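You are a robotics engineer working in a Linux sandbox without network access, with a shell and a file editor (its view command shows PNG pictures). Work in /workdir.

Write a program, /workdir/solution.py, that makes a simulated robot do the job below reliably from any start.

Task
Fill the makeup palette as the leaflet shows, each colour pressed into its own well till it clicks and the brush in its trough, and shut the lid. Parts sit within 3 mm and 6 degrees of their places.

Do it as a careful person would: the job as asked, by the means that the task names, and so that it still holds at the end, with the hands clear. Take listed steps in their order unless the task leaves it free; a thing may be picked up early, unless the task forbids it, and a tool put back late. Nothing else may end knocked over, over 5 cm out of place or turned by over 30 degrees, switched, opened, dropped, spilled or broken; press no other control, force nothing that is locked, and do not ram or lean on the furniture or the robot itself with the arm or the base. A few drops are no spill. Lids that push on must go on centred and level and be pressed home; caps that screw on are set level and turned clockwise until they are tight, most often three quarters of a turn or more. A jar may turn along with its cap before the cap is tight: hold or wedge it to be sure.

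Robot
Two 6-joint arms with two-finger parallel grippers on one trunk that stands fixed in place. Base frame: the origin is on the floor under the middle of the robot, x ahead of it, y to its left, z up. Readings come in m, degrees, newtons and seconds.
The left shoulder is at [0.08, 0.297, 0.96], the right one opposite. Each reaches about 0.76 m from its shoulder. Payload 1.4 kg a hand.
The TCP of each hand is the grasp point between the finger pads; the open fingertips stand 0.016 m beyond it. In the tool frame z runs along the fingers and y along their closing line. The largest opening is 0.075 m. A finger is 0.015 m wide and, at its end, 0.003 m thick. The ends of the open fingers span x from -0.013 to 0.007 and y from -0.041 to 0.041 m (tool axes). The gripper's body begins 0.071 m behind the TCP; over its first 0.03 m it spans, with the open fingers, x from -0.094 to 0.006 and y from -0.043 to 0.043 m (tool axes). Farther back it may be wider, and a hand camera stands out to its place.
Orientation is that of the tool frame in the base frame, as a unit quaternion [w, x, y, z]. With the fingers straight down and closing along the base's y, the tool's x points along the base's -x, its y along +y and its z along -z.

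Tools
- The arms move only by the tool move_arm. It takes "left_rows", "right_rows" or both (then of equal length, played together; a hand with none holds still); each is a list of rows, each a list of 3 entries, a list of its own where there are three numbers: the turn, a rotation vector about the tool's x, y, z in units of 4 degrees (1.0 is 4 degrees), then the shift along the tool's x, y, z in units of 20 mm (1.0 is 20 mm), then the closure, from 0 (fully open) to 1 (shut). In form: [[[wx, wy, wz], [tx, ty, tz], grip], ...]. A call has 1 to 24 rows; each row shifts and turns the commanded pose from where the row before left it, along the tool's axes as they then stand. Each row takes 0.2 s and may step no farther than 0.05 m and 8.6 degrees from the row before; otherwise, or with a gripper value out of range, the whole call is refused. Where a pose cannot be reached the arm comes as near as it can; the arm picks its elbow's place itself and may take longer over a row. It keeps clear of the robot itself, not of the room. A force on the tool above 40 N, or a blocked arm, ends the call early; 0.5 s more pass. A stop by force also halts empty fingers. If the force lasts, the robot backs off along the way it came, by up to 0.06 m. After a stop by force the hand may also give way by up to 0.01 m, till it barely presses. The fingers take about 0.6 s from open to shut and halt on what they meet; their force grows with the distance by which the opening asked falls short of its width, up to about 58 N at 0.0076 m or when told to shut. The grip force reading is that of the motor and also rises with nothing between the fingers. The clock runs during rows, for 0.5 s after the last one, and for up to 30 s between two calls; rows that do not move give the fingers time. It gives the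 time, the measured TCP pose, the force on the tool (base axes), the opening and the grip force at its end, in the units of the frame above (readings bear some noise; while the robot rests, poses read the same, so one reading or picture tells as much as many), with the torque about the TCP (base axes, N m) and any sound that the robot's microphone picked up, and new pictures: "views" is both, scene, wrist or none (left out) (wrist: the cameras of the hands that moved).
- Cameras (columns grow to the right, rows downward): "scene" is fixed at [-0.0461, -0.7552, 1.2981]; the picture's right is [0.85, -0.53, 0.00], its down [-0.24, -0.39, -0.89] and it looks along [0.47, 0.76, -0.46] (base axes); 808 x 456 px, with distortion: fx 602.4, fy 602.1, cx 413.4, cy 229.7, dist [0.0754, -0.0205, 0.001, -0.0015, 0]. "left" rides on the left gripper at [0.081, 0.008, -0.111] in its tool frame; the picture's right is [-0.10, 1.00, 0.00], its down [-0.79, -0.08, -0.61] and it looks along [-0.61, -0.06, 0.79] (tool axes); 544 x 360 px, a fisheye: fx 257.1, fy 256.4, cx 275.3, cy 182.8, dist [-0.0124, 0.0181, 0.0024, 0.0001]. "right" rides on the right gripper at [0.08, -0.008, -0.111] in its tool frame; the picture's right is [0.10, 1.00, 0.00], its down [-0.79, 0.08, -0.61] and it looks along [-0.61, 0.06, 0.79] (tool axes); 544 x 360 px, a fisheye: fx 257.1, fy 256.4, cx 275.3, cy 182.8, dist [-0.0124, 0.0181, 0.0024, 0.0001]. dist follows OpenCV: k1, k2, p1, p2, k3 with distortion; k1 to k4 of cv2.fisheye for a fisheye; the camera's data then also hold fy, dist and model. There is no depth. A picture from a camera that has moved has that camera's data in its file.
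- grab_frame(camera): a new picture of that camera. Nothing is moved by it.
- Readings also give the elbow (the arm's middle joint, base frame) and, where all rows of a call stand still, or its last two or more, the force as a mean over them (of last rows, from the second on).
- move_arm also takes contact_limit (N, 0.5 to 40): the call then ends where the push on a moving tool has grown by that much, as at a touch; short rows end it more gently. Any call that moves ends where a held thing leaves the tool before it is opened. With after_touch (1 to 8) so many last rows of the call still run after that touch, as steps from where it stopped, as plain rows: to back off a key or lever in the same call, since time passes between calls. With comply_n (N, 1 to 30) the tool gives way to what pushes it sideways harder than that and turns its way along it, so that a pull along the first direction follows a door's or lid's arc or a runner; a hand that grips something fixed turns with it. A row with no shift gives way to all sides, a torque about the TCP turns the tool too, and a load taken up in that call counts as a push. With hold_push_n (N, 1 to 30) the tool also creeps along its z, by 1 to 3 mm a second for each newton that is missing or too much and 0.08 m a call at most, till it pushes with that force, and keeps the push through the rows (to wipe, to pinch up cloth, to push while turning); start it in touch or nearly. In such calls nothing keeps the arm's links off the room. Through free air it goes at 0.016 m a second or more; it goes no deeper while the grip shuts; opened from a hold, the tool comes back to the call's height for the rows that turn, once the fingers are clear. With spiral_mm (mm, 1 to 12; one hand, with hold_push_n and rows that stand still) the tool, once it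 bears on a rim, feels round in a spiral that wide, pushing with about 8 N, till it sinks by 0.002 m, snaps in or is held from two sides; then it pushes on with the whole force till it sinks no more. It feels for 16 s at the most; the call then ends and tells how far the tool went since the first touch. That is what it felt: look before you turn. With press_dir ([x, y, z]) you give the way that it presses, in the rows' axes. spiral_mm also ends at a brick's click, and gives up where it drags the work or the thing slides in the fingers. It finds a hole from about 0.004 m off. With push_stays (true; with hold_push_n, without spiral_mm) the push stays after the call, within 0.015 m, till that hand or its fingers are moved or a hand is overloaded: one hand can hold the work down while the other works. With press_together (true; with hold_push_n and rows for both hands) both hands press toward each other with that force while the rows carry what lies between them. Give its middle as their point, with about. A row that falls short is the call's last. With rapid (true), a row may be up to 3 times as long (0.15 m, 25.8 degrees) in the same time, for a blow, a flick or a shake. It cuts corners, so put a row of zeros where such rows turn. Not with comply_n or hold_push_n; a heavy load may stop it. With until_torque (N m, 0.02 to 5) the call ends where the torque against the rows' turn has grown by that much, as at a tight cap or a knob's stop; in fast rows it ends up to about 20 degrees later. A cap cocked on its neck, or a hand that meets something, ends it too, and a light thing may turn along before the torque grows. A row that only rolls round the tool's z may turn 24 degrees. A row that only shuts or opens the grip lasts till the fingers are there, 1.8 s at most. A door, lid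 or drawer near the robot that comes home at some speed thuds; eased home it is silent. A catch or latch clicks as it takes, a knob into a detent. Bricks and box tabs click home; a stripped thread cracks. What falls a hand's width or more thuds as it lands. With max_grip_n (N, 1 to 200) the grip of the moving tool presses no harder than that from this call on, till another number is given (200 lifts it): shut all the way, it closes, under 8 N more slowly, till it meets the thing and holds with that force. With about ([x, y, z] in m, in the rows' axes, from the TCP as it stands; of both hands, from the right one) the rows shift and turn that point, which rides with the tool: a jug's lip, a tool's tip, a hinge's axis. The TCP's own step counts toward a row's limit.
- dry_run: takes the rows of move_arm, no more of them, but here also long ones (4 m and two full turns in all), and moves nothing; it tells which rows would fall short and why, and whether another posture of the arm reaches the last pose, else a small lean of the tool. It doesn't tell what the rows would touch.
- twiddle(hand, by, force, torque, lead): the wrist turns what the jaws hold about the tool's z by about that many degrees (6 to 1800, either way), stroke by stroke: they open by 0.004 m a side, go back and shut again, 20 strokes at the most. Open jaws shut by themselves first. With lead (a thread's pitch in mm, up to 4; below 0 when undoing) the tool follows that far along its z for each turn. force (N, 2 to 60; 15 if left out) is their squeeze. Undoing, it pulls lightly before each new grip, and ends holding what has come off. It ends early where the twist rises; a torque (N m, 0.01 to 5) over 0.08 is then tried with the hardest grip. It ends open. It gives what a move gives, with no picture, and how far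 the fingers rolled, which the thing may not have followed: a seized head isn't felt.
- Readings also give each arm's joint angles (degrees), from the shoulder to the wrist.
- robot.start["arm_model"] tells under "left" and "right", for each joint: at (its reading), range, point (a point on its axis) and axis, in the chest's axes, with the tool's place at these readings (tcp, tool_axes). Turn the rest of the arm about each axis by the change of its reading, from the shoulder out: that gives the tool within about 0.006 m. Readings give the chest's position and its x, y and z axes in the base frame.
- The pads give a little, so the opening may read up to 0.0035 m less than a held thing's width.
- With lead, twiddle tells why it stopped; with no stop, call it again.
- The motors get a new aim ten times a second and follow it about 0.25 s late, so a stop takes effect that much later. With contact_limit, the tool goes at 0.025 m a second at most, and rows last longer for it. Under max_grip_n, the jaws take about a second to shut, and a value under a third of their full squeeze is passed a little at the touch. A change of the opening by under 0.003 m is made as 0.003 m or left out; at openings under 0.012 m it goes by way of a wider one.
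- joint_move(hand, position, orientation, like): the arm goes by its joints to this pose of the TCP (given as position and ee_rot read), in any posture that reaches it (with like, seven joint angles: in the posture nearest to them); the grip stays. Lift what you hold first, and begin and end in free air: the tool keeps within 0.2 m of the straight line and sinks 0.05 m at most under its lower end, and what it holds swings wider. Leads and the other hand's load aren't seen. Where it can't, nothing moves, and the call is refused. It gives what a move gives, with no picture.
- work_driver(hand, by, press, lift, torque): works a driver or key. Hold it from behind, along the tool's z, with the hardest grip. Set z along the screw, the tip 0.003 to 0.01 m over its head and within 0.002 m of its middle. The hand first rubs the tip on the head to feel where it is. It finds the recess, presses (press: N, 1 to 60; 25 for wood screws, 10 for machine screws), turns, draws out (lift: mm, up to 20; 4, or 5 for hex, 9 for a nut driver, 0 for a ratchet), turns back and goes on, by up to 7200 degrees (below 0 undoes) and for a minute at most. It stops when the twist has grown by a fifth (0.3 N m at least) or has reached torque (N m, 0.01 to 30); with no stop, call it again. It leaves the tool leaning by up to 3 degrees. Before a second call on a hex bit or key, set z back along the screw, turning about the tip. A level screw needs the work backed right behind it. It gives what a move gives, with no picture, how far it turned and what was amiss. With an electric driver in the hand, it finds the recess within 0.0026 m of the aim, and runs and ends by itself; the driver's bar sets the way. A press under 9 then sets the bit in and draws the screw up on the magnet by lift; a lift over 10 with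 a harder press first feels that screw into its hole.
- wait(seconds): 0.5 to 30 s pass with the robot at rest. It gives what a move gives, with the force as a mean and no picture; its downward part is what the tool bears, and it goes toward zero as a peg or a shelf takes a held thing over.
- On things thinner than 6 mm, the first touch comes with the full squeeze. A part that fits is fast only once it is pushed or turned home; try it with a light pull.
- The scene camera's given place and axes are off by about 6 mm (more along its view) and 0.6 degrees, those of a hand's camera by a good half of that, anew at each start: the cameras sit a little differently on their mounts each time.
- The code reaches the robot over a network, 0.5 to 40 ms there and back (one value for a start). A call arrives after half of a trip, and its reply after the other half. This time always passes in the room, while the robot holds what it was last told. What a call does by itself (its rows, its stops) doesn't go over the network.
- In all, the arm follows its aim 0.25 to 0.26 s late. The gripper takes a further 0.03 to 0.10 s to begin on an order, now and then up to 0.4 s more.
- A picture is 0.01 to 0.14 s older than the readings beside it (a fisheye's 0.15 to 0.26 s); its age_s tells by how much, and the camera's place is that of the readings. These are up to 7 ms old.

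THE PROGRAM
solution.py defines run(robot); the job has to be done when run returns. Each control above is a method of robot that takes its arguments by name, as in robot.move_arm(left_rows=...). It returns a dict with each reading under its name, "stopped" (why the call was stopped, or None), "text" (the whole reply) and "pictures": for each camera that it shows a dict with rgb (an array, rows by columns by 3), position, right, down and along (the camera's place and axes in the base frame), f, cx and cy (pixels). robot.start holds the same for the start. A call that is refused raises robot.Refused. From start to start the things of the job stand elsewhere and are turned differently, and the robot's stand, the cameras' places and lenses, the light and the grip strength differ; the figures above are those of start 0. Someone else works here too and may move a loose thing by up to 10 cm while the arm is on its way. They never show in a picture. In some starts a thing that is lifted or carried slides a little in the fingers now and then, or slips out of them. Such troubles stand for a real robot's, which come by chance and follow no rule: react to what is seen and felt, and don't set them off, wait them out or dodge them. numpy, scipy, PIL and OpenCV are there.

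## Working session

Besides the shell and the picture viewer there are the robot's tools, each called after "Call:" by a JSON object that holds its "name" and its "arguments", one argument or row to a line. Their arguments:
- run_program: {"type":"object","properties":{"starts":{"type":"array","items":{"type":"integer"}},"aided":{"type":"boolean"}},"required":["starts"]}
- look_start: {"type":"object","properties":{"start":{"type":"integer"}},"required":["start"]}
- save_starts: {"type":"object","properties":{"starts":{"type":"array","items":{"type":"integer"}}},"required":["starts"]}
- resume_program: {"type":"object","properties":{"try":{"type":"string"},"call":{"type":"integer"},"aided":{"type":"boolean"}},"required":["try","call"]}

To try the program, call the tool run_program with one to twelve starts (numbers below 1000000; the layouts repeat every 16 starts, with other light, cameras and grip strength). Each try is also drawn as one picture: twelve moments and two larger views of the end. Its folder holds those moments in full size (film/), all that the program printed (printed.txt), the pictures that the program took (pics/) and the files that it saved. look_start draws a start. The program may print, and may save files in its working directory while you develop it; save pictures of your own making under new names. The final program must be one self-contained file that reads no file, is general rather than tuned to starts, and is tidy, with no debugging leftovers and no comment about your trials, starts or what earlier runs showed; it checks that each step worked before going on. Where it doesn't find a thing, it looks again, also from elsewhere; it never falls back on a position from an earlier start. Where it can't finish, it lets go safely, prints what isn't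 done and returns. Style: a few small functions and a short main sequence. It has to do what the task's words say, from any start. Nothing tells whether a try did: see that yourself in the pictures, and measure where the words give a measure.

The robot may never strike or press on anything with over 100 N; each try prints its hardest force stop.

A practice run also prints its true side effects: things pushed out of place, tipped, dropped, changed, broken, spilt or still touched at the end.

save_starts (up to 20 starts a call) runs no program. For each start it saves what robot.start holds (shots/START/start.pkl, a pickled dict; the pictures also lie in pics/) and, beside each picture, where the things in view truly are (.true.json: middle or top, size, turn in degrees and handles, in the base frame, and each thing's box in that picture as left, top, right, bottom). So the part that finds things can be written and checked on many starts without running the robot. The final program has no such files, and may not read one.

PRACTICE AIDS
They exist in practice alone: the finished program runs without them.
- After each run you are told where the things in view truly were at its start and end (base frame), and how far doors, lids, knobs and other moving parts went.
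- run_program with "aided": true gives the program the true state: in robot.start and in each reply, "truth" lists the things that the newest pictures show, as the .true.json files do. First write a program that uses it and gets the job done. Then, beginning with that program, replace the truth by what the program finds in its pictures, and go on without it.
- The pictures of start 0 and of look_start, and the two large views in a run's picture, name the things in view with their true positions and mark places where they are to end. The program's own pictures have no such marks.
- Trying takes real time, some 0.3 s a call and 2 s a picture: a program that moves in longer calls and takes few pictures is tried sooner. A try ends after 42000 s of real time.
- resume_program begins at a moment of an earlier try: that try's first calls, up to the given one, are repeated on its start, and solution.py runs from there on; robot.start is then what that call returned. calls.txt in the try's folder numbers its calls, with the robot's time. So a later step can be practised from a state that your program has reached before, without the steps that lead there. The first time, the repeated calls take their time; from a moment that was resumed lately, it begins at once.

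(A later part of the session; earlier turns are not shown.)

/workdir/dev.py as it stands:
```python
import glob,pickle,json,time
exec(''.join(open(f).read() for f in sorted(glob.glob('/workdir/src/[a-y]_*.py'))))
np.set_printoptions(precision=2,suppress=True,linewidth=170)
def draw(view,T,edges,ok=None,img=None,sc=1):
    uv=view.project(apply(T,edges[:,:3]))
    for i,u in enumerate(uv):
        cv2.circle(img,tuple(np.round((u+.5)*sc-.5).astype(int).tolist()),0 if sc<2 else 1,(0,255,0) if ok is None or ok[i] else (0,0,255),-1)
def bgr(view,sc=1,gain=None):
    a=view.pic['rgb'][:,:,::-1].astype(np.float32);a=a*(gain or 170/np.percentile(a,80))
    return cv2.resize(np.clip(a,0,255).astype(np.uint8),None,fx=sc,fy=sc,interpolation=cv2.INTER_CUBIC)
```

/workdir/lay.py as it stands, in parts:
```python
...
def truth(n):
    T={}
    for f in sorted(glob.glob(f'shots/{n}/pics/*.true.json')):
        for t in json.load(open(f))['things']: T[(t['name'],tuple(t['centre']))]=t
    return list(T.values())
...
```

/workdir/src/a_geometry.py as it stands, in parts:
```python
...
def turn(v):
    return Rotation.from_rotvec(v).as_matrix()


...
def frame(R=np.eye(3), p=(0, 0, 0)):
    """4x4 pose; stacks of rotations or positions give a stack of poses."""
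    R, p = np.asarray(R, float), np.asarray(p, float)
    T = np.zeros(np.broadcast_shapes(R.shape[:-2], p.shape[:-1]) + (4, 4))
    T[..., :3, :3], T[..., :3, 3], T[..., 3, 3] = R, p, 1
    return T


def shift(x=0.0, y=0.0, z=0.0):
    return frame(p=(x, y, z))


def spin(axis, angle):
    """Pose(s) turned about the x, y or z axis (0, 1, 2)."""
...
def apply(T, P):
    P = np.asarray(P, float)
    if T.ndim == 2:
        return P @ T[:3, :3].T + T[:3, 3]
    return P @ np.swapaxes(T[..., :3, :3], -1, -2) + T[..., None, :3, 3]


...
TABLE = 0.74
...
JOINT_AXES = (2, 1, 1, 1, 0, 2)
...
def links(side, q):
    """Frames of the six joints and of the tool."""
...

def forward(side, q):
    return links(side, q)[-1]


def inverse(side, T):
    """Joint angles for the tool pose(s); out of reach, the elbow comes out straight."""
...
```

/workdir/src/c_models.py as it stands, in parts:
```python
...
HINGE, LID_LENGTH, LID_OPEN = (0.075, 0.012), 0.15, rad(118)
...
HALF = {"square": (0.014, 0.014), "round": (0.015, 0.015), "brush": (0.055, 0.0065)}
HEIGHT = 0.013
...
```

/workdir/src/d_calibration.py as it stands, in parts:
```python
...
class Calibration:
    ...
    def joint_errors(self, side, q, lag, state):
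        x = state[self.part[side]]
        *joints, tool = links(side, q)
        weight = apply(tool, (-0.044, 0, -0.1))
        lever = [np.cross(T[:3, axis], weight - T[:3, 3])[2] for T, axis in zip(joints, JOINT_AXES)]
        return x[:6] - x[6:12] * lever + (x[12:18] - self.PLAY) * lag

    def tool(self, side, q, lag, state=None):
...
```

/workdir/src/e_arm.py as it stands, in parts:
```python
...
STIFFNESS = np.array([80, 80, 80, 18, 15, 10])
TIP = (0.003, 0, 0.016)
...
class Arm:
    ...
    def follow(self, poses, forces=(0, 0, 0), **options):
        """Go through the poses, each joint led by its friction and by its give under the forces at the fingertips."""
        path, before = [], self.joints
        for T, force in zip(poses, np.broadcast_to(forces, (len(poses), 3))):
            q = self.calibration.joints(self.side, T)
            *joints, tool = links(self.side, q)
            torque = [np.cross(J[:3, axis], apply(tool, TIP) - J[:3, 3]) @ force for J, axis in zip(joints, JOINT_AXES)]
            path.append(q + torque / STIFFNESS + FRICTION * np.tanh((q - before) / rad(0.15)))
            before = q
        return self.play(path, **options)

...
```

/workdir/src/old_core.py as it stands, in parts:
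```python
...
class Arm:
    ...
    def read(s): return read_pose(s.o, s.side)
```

View /workdir/v/a.png

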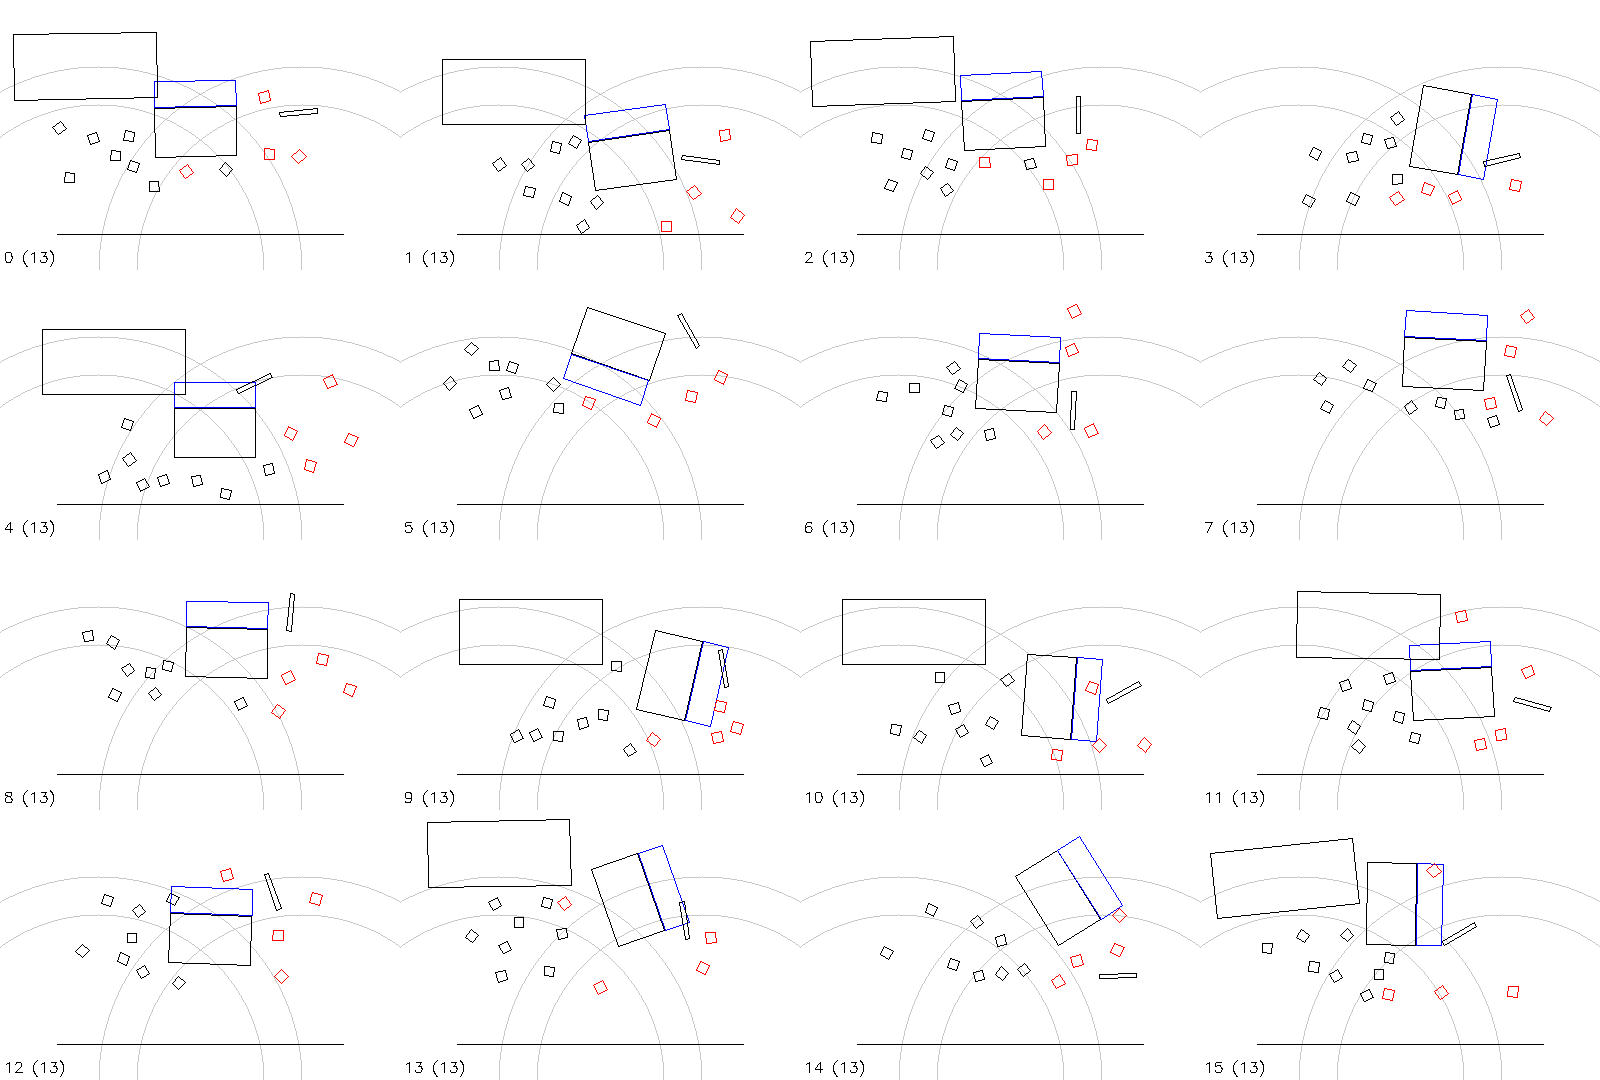

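```bash
cd /workdir
python3 - <<'E'
s=open('src/d_calibration.py').read()
s=s.replace('''        weight = apply(tool, (-0.044, 0, -0.1))
        lever = [np.cross(T[:3, axis], weight - T[:3, 3])[2] for T, axis in zip(joints, JOINT_AXES)]
        return x[:6] - x[6:12] * lever + (x[12:18] - self.PLAY) * lag
''','''        lever = sweeps(joints, (tool @ shift(-0.044, 0, -0.1))[..., :3, 3])[..., 2]
        return x[:6] - x[6:12] * lever + (x[12:18] - self.PLAY) * lag
''')
open('src/d_calibration.py','w').write(s)
s=open('src/a_geometry.py').read()
s=s.replace('''def forward(side, q):''','''def sweeps(joints, point):
    """Velocity of a point of the hand for each joint's turn."""
    return np.stack([np.cross(T[..., :3, axis], point - T[..., :3, 3]) for T, axis in zip(joints, JOINT_AXES)], -2)


def forward(side, q):''')
open('src/a_geometry.py','w').write(s)
s=open('src/e_arm.py').read()
s=s.replace('''            torque = [np.cross(J[:3, axis], apply(tool, TIP) - J[:3, 3]) @ force for J, axis in zip(joints, JOINT_AXES)]
            path.append(q + torque / STIFFNESS''','''            path.append(q + sweeps(joints, apply(tool, TIP)) @ force / STIFFNESS''')
open('src/e_arm.py','w').write(s)
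E
cat > src/f_room.py <<'E'
# ---------------------------------------------------------------- keeping clear of the room

def beads(a, b, count):
    """Spheres (x, y, z, radius) strung from a to b."""
    return np.linspace(a, b, count)


FINGER = np.vstack([beads((0.003, 0.0015, 0.013, 0.004), (0.003 + x / 5, 0.004, 0.0, 0.0065), 3) for x in (0, -0.06)] +
                   [beads((x / 3, 0.006, -0.012, 0.009), (x, 0.012, -0.058, 0.016), 4) for x in (-0.004, -0.042, -0.08)])
HAND = np.vstack([beads((x, -0.026, -0.088, 0.024), (x, 0.026, -0.088, 0.024), 3) for x in (-0.076, -0.044, -0.012)] +
                 [beads((-0.044, 0, -0.12, 0.04), (-0.044, 0, -0.165, 0.04), 3), [(-0.08, 0, -0.166, 0.036)],
                  beads((0.01, 0, -0.125, 0.016), (0.06, 0, -0.125, 0.016), 3), [(0.083, 0, -0.114, 0.02)]])
WRIST = beads((0, 0, 0, 0.042), (0, 0, -0.074, 0.042), 3)
FOREARM = beads((0, 0, 0.03, 0.055), (0.22, 0, 0.06, 0.04), 6)
UPPER_ARM = beads((0, 0, 0.08, 0.05), (0, 0, 0.264, 0.055), 4)


def arm_spheres(side, q, opening):
    """Centres and radii of spheres that cover an arm."""
    frames, finger = links(side, q), FINGER + [0, opening / 2, 0, 0]
    parts = ((6, np.vstack([finger, finger * [1, -1, 1, 1], HAND])), (3, WRIST), (2, FOREARM), (1, UPPER_ARM))
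    return np.concatenate([apply(frames[k], S[:, :3]) for k, S in parts], -2), np.concatenate([S[:, 3] for _, S in parts])


def box(T, low, high):
    """Pose of the middle and half size of a box given by two corners in the frame T."""
    low, high = np.array(low, float), np.array(high, float)
    return T @ frame(p=(low + high) / 2), (high - low) / 2


def clearance(centres, radii, boxes):
    """Least distance between the spheres of each posture and the boxes."""
    least = np.full(centres.shape[:-2], 0.1)
    lowest = (centres[..., 2] - radii).reshape(-1, len(radii)).min(0, initial=9)
    for T, half in boxes:
        near = lowest < T[2, 3] + np.abs(T[2, :3]) @ half + 0.02
        outside = np.abs((centres[..., near, :] - T[:3, 3]) @ T[:3, :3]) - half
        distance = np.linalg.norm(np.maximum(outside, 0), axis=-1) + np.minimum(outside.max(-1), 0)
        least = np.minimum(least, (distance - radii[near]).min(-1, initial=0.1))
    return least


def lid_frame(palette, angle):
    """Frame on the hinge with y out along the lid and z away from its outer face."""
    return palette @ shift(0, *HINGE) @ spin(0, -angle) @ spin(2, np.pi)


def lid_box(palette, angle):
    return box(lid_frame(palette, angle), (-0.122, 0, -0.002), (0.122, LID_LENGTH + 0.006, LID_THICKNESS))


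def thing_box(shape, pose):
    hx, hy = HALF[shape]
    return box(pose, (-hx, -hy, 0), (hx, hy, HEIGHT))


ROBOT_BASE = [box(np.eye(4), (-0.3, -0.42, 0), (0.161, 0.42, 0.857))] + \
             [box(shift(0.06, y), (-0.05, -0.05, 0), (0.05, 0.05, 0.93)) for y in (0.3, -0.3)]
TABLE_TOP = box(np.eye(4), (0, -1, 0), (2, 1, TABLE))
E
sed -i 's/^HINGE, LID_LENGTH, LID_OPEN = .*/HINGE, LID_LENGTH, LID_THICKNESS, LID_OPEN = (0.075, 0.012), 0.15, 0.02, rad(118)/' src/c_models.py
cat > t1.py <<'E'
from dev import *
import re
O=pickle.load(open('runs/007_start20/probe.pkl','rb'));out=[]
for k,y,yaw,tilt,poses,r in O:
    m=re.search(r"row (\d+): the arm would meet the robot's body; short by ([\d.]+)",r['text'])
    if m and k=='x':
        T=shift(float(m[2]))@poses[int(m[1])-1]
        c,rr=arm_spheres('right',inverse('right',T),.075)
        out.append('%s,%d,%d:%.0f'%(y,yaw,tilt,1000*clearance(c[None],rr,ROBOT_BASE)[0]))
print(' '.join(out))
from lay import truth
for n in range(16):
    t=truth(n);P=np.array([x['centre'] for x in t if 'pan' in x['name'] or 'brush' in x['name']])
    print(n,P[:,1].max(),P[:,0].min(),[(x['name'][:9],x['centre'],x.get('handles')) for x in t if 'door' in x['name']][:1],[x['centre'][:2]+[x['yaw']] for x in t if 'leaflet' in x['name']])
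E
python3 t1.py
```

```text
-0.55,-90,15:11 -0.55,45,-15:14 -0.45,-90,0:-0 -0.45,-90,15:9 -0.45,-45,0:-0 -0.45,-45,15:11 -0.45,-45,-15:-6 -0.45,0,0:-3 -0.45,0,15:-5 -0.45,0,-15:-8 -0.45,45,0:5 -0.45,45,15:4 -0.45,45,-15:3 -0.3,-90,0:1 -0.3,-90,15:0 -0.3,-90,-15:1 -0.3,-45,0:0 -0.3,-45,15:11 -0.3,-45,-15:3 -0.3,0,0:-6 -0.3,0,15:4 -0.3,0,-15:-16 -0.3,45,0:-0 -0.3,45,15:-2 -0.3,45,-15:3 -0.3,90,0:1 -0.3,90,15:0 -0.3,90,-15:1 -0.15,-45,0:0 -0.15,-45,15:11 -0.15,-45,-15:3 -0.15,0,0:-2 -0.15,0,15:4 -0.15,0,-15:-7 -0.15,45,0:-0 -0.15,45,15:-2 -0.15,45,-15:3 -0.15,90,0:1 -0.15,90,15:1 -0.15,90,-15:1 -0.15,135,0:4 -0.15,135,15:5 -0.15,135,-15:7 0.0,-45,0:0 0.0,-45,15:11 0.0,-45,-15:3 0.0,0,0:-1 0.0,0,15:4 0.0,0,-15:-7 0.0,45,0:-0 0.0,45,15:-2 0.0,90,0:2 0.0,90,15:2 0.0,135,0:4 0.0,135,15:5 0.0,135,-15:8
0 0.415 0.306 [] [[0.66, 0.339, -89.0]]
1 0.297 0.188 [] [[0.584, 0.255, -90.0]]
2 0.363 0.296 [] [[0.644, 0.345, -88.0]]
3 0.27 0.263 [] []
4 0.282 0.195 [] [[0.584, 0.255, -90.0]]
5 0.443 0.411 [('door leve', [0.239, 0.622, 1.021], [[0.208, 0.544, 1.022]])] []
6 0.348 0.349 [] []
7 0.236 0.409 [('door leve', [0.239, 0.472, 1.021], [[0.208, 0.394, 1.022]])] []
8 0.33 0.349 [('door leve', [0.189, 0.522, 1.021], [[0.158, 0.444, 1.022]])] []
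9 0.246 0.236 [] [[0.584, 0.205, -90.0]]
10 0.308 0.206 [] [[0.584, 0.255, -90.0]]
11 0.226 0.247 [] [[0.602, 0.094, -91.0]]
12 0.347 0.345 [('door leve', [0.189, 0.572, 1.021], [[0.158, 0.494, 1.022]])] []
13 0.378 0.332 [] [[0.726, 0.298, -89.0]]
14 0.335 0.349 [] []
15 0.392 0.309 [] [[0.652, 0.34, -84.0]]
```

```bash
cd /workdir && ls && wc -l src/*.py
```

```text
__pycache__
build.sh
cal.py
dev.py
fing.py
geo.py
intr.py
kin.py
lay.py
mont.py
ov.py
pics
runs
shots
solution.py
src
start0
t1.py
t2.py
v
  158 src/a_geometry.py
  134 src/b_pictures.py
   59 src/c_models.py
   32 src/collect.py
   72 src/d_calibration.py
   75 src/e_arm.py
   14 src/exp.py
   59 src/f_room.py
   79 src/old_core.py
   88 src/old_vis.py
   84 src/z_exp.py
    8 src/z_probe.py
  862 total
```

```bash
cd /workdir && cat src/a_geometry.py src/b_pictures.py
```

```text
"""Fill a makeup palette as its leaflet shows, then shut the lid."""
import itertools

import cv2
import numpy as np
from scipy.optimize import linear_sum_assignment
from scipy.spatial.transform import Rotation

rad = np.radians

# ---------------------------------------------------------------- frames

def turn(v):
    return Rotation.from_rotvec(v).as_matrix()


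def rotvec(R):
    return Rotation.from_matrix(R).as_rotvec()


def frame(R=np.eye(3), p=(0, 0, 0)):
    """4x4 pose; stacks of rotations or positions give a stack of poses."""
    R, p = np.asarray(R, float), np.asarray(p, float)
    T = np.zeros(np.broadcast_shapes(R.shape[:-2], p.shape[:-1]) + (4, 4))
    T[..., :3, :3], T[..., :3, 3], T[..., 3, 3] = R, p, 1
    return T


def shift(x=0.0, y=0.0, z=0.0):
    return frame(p=(x, y, z))


def spin(axis, angle):
    """Pose(s) turned about the x, y or z axis (0, 1, 2)."""
    angle = np.asarray(angle, float)
    T = np.tile(np.eye(4), angle.shape + (1, 1))
    i, j = (axis + 1) % 3, (axis + 2) % 3
    T[..., i, i] = T[..., j, j] = np.cos(angle)
    T[..., j, i], T[..., i, j] = np.sin(angle), -np.sin(angle)
    return T


def inv(T):
    R = np.swapaxes(T[..., :3, :3], -1, -2)
    return frame(R, -(R @ T[..., :3, 3:])[..., 0])


def apply(T, P):
    P = np.asarray(P, float)
    if T.ndim == 2:
        return P @ T[:3, :3].T + T[:3, 3]
    return P @ np.swapaxes(T[..., :3, :3], -1, -2) + T[..., None, :3, 3]


def nudge(T, d):
    return T @ frame(turn(d[3:]), d[:3])


def between(A, B):
    """Shift and turn from pose A to pose B, in A's axes."""
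    D = inv(A) @ B
    return np.r_[D[:3, 3], rotvec(D[:3, :3])]


def blend(A, B, f):
    d = between(A, B)
    return nudge(A, f * d)


def unit(v):
    return v / (np.linalg.norm(v, axis=-1, keepdims=True) + 1e-12)


def wrap(angle, period=2 * np.pi):
    return (angle + period / 2) % period - period / 2


def heading(T):
    return np.arctan2(T[..., 1, 0], T[..., 0, 0])


def gap(A, B):
    """Distance between two poses as seen from above."""
    return np.linalg.norm(A[..., :2, 3] - B[..., :2, 3], axis=-1)


TABLE = 0.74
DOWN = np.diag([-1.0, 1, -1, 1])


def lying(x, y, yaw, z=TABLE):
    return shift(x, y, z) @ spin(2, yaw)


def levelled(T, z=TABLE):
    return lying(T[0, 3], T[1, 3], heading(T), z)


def pointing(yaw, tilt):
    """Tool axes with the fingers down, leaning by tilt toward the heading yaw."""
    return spin(2, yaw) @ spin(1, -np.asarray(tilt)) @ DOWN


# ---------------------------------------------------------------- the arms' kinematics

SIDES = ("left", "right")
SHOULDER = {"left": np.array([0.06, 0.3, 0.96]), "right": np.array([0.06, -0.3, 0.96])}
JOINT_AXES = (2, 1, 1, 1, 0, 2)
JOINT_STEPS = np.array([[0, 0, 0], [0.02, 0, 0], [0, 0, 0.264], [0.245, 0, 0.06], [0, 0, -0.074], [0, 0, 0]])
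WRIST_TO_TOOL = shift(-0.044, 0, -0.1663) @ DOWN
JOINT_LOW, JOINT_HIGH = rad([-100, -80, -60, -172, -78, -112]), rad([100, 112, 80, -4, 78, 112])


def links(side, q):
    """Frames of the six joints and of the tool."""
    T, out = frame(p=SHOULDER[side]), []
    for j, (axis, step) in enumerate(zip(JOINT_AXES, JOINT_STEPS)):
        T = T @ frame(p=step) @ spin(axis, q[..., j])
        out.append(T)
    return out + [T @ WRIST_TO_TOOL]


def sweeps(joints, point):
    """Velocity of a point of the hand for each joint's turn."""
    return np.stack([np.cross(T[..., :3, axis], point - T[..., :3, 3]) for T, axis in zip(joints, JOINT_AXES)], -2)


def forward(side, q):
    return links(side, q)[-1]


def inverse(side, T):
    """Joint angles for the tool pose(s); out of reach, the elbow comes out straight."""
    W = T @ inv(WRIST_TO_TOOL)
    w = W[..., :3, 3] - SHOULDER[side]
    swing = np.arctan2(w[..., 1], w[..., 0])
    R = spin(2, -swing) @ W
    pitch = np.arctan2(R[..., 0, 2], R[..., 2, 2])
    r = np.hypot(w[..., 0], w[..., 1]) + 0.074 * np.sin(pitch) - 0.02
    h = w[..., 2] + 0.074 * np.cos(pitch)
    upper, fore = 0.264, np.hypot(0.245, 0.06)
    bend = np.arccos(np.clip((r * r + h * h - upper ** 2 - fore ** 2) / (2 * upper * fore), -1, 1))
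    lift = np.arctan2(r, h) - np.arctan2(fore * np.sin(bend), upper + fore * np.cos(bend))
    elbow = bend - np.arctan2(0.245, 0.06)
    return np.stack([swing, lift, elbow, pitch - lift - elbow, -np.arcsin(np.clip(R[..., 1, 2], -1, 1)),
                     np.arctan2(R[..., 1, 0], R[..., 1, 1])], -1)


def joint_room(q):
    """Angle left to the nearest end of a joint's range; below 0 the pose is out of reach."""
    return np.minimum(q - JOINT_LOW, JOINT_HIGH - q).min(-1)


def read_pose(reply, side):
    w, x, y, z = reply[side + "_ee_rot"]
    return frame(Rotation.from_quat([x, y, z, w]).as_matrix(), reply[side + "_position"])


# ---------------------------------------------------------------- pictures

def camera_pose(pic):
    axes = np.array([pic["right"], pic["down"], pic["along"]], float).T
    return frame(Rotation.from_matrix(axes).as_matrix(), pic["position"])


def finger_corners(opening):
    """Corners of each of the two fingers in the tool frame."""
    slices = ((0.016, (-0.002, 0.007), 0.003), (-0.01, (-0.022, 0.007), 0.011), (-0.061, (-0.092, 0.007), 0.025))
    one = np.array([[x, opening / 2 + y, z] for z, xs, thick in slices for x in xs for y in (0, thick)])
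    return one, one * [1, -1, 1]


class View:
    """A hand camera's picture, with the poses of camera and tool in the base frame."""

    def __init__(self, pic, tool, mount, opening):
        self.pic, self.opening = pic, opening
        self.rgb = cv2.GaussianBlur(pic["rgb"].astype(np.float32), (0, 0), 0.7)
        self.grey = self.rgb.mean(2)
        self.place(tool, mount)

    def place(self, tool, mount):
        self.tool, self.camera = tool, tool @ mount
        self.to_camera, self.eye = inv(self.camera), self.camera[:3, 3]
        v, u = np.indices(self.grey.shape)
        self.lens = np.hypot(u - self.pic["cx"], v - self.pic["cy"]) < 1.05 * self.pic["f"]
        body = list(itertools.product((0.008, -0.09), (-0.046, 0.046), (-0.06, -0.13)))
        parts = [apply(tool, P) for P in (*finger_corners(self.opening), body)]
        self.open = self.lens & ~self.cover(parts, 4)

    def project(self, P):
        C = apply(self.to_camera, P)
        r = np.hypot(C[..., 0], C[..., 1]) + 1e-12
        angle = np.arctan2(r, C[..., 2])
        scale = angle * np.polyval(np.r_[self.pic["dist"][::-1], 1], angle ** 2) / r
        return C[..., :2] * scale[..., None] * [self.pic["f"], self.pic["fy"]] + [self.pic["cx"], self.pic["cy"]]

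    def cover(self, bodies, margin=0):
        """Mask of the pixels that convex bodies, given by their corners, take up."""
        mask = np.zeros(self.grey.shape, np.uint8)
        for P in bodies:
            hull = cv2.convexHull(np.clip(self.project(P), -2000, 2000).astype(np.float32))
            cv2.fillConvexPoly(mask, np.round(hull).astype(np.int32), 1)
        return cv2.dilate(mask, cv2.getStructuringElement(cv2.MORPH_ELLIPSE, (2 * margin + 1,) * 2)) > 0


def sample(image, uv):
    flat = uv.reshape(-1, 2).astype(np.float32)
    grid = np.pad(flat, ((0, -len(flat) % 512), (0, 0))).reshape(-1, 512, 2)
    values = cv2.remap(image, grid, None, cv2.INTER_LINEAR, borderMode=cv2.BORDER_REPLICATE)
    return values.reshape((-1,) + image.shape[2:])[:len(flat)].reshape(uv.shape[:-1] + image.shape[2:])


def within(mask, uv):
    u, v = np.round(uv[..., 0]).astype(int), np.round(uv[..., 1]).astype(int)
    h, w = mask.shape
    return (u > 1) & (u < w - 2) & (v > 1) & (v < h - 2) & mask[v.clip(0, h - 1), u.clip(0, w - 1)]


def edge(a, b, outward, count):
    """Rows of (point, direction, outward normal) along a straight edge."""
    a, b = np.array(a, float), np.array(b, float)
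    P = a + ((np.arange(count) + 0.5) / count)[:, None] * (b - a)
    return np.hstack([P, np.tile(unit(b - a), (count, 1)), np.tile(outward, (count, 1))])


def rectangle(hx, hy, z, nx, ny, trim=0.0015):
    return np.vstack([edge((s * hx, trim - hy, z), (s * hx, hy - trim, z), (s, 0, 0), ny) for s in (1, -1)] +
                     [edge((trim - hx, s * hy, z), (hx - trim, s * hy, z), (0, s, 0), nx) for s in (1, -1)])


def circle(radius, z, count):
    a = (np.arange(count) + 0.5) * 2 * np.pi / count
    c, s, o = np.cos(a), np.sin(a), np.zeros(count)
    return np.c_[radius * c, radius * s, o + z, -s, c, o, c, s, o]


def facing(edges, eye):
    return ((eye - edges[:, :3]) * edges[:, 6:9]).sum(1) > 0


def edges_in_picture(view, T, edges):
    """Pixels, outward normals and tangents of a model's edges at the pose T."""
    uv, along, out = (view.project(apply(T, edges[:, :3] + 1e-4 * d)) for d in (0, edges[:, 3:6], edges[:, 6:9]))
    tangent = unit(along - uv)
    normal = tangent[..., ::-1] * [1, -1]
    return uv, normal * np.sign(((out - uv) * normal).sum(-1, keepdims=True)), tangent


def nearest_steps(image, uv, normal, tangent, reach):
    """Offset and contrast of the clearest step near each pixel: to lighter in a grey image, any in a colour one."""
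    s = np.arange(-reach - 1, reach + 1.01, 0.5)
    line = uv[:, None] + s[None, :, None] * normal[:, None]
    profile = sum(sample(image, line + k * tangent[:, None]) for k in (-1.2, 0, 1.2)) / 3
    step = (profile[:, 2:] - profile[:, :-2]) / (profile.mean(1, keepdims=True) + 12)
    step = np.sqrt((step ** 2).mean(2)) if image.ndim == 3 else step
    peak = (step[:, 1:-1] >= step[:, :-2]) & (step[:, 1:-1] > step[:, 2:])
    score = np.where(peak, step[:, 1:-1], 0) * np.exp(-0.5 * (s[2:-2] / reach) ** 2)
    i = score.argmax(1) + 1
    a, b, c = (step[np.arange(len(i)), i + k] for k in (-1, 0, 1))
    offset = s[i + 1] + 0.25 * np.clip((a - c) / np.minimum(a - 2 * b + c, -1e-6), -1, 1)
    return offset, np.where(score.max(1) > 0, b, 0)


class Fit:
    """Pose of an edge model in a view. model(eye, reach) gives its edges; spread is the doubt about the start."""

    def __init__(self, view, image, mask, model, start, spread, reaches):
        prior = np.diag((0.5 / np.asarray(spread)) ** 2)
        self.view, self.pose = view, start
        for reach in reaches:
            edges = model(apply(inv(self.pose), view.eye), reach)
            uv, normal, tangent = edges_in_picture(view, self.pose, edges)
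            seen = within(mask, uv)
            offset, contrast = nearest_steps(image, uv, normal, tangent, reach)
            found, trust = uv + offset[:, None] * normal, seen * np.clip(contrast / 0.04, 0, 1) ** 2
            for k in range(3):
                poses = self.pose @ SMALL_MOVES
                pixels = view.project(apply(poses, edges[:, :3]))
                miss = ((found - pixels[0]) * normal).sum(1)
                J = ((pixels[1:] - pixels[0]) * normal).sum(2) / 1e-5
                weighted = J * trust / (1 + (miss * (1.5 + k) / reach) ** 2)
                self.information = weighted @ J.T
                pull = weighted @ miss - prior @ between(start, self.pose)
                self.pose = nudge(self.pose, np.linalg.solve(self.information + prior, pull))
        self.edges, self.seen, self.contrast = edges, seen, contrast
        self.matched = seen & (trust > 0.25) & (np.abs(miss) < 1)
        self.quality = self.matched.sum() / max(seen.sum(), 1)


SMALL_MOVES = np.array([np.eye(4)] + [nudge(np.eye(4), 1e-5 * d) for d in np.eye(6)])
```

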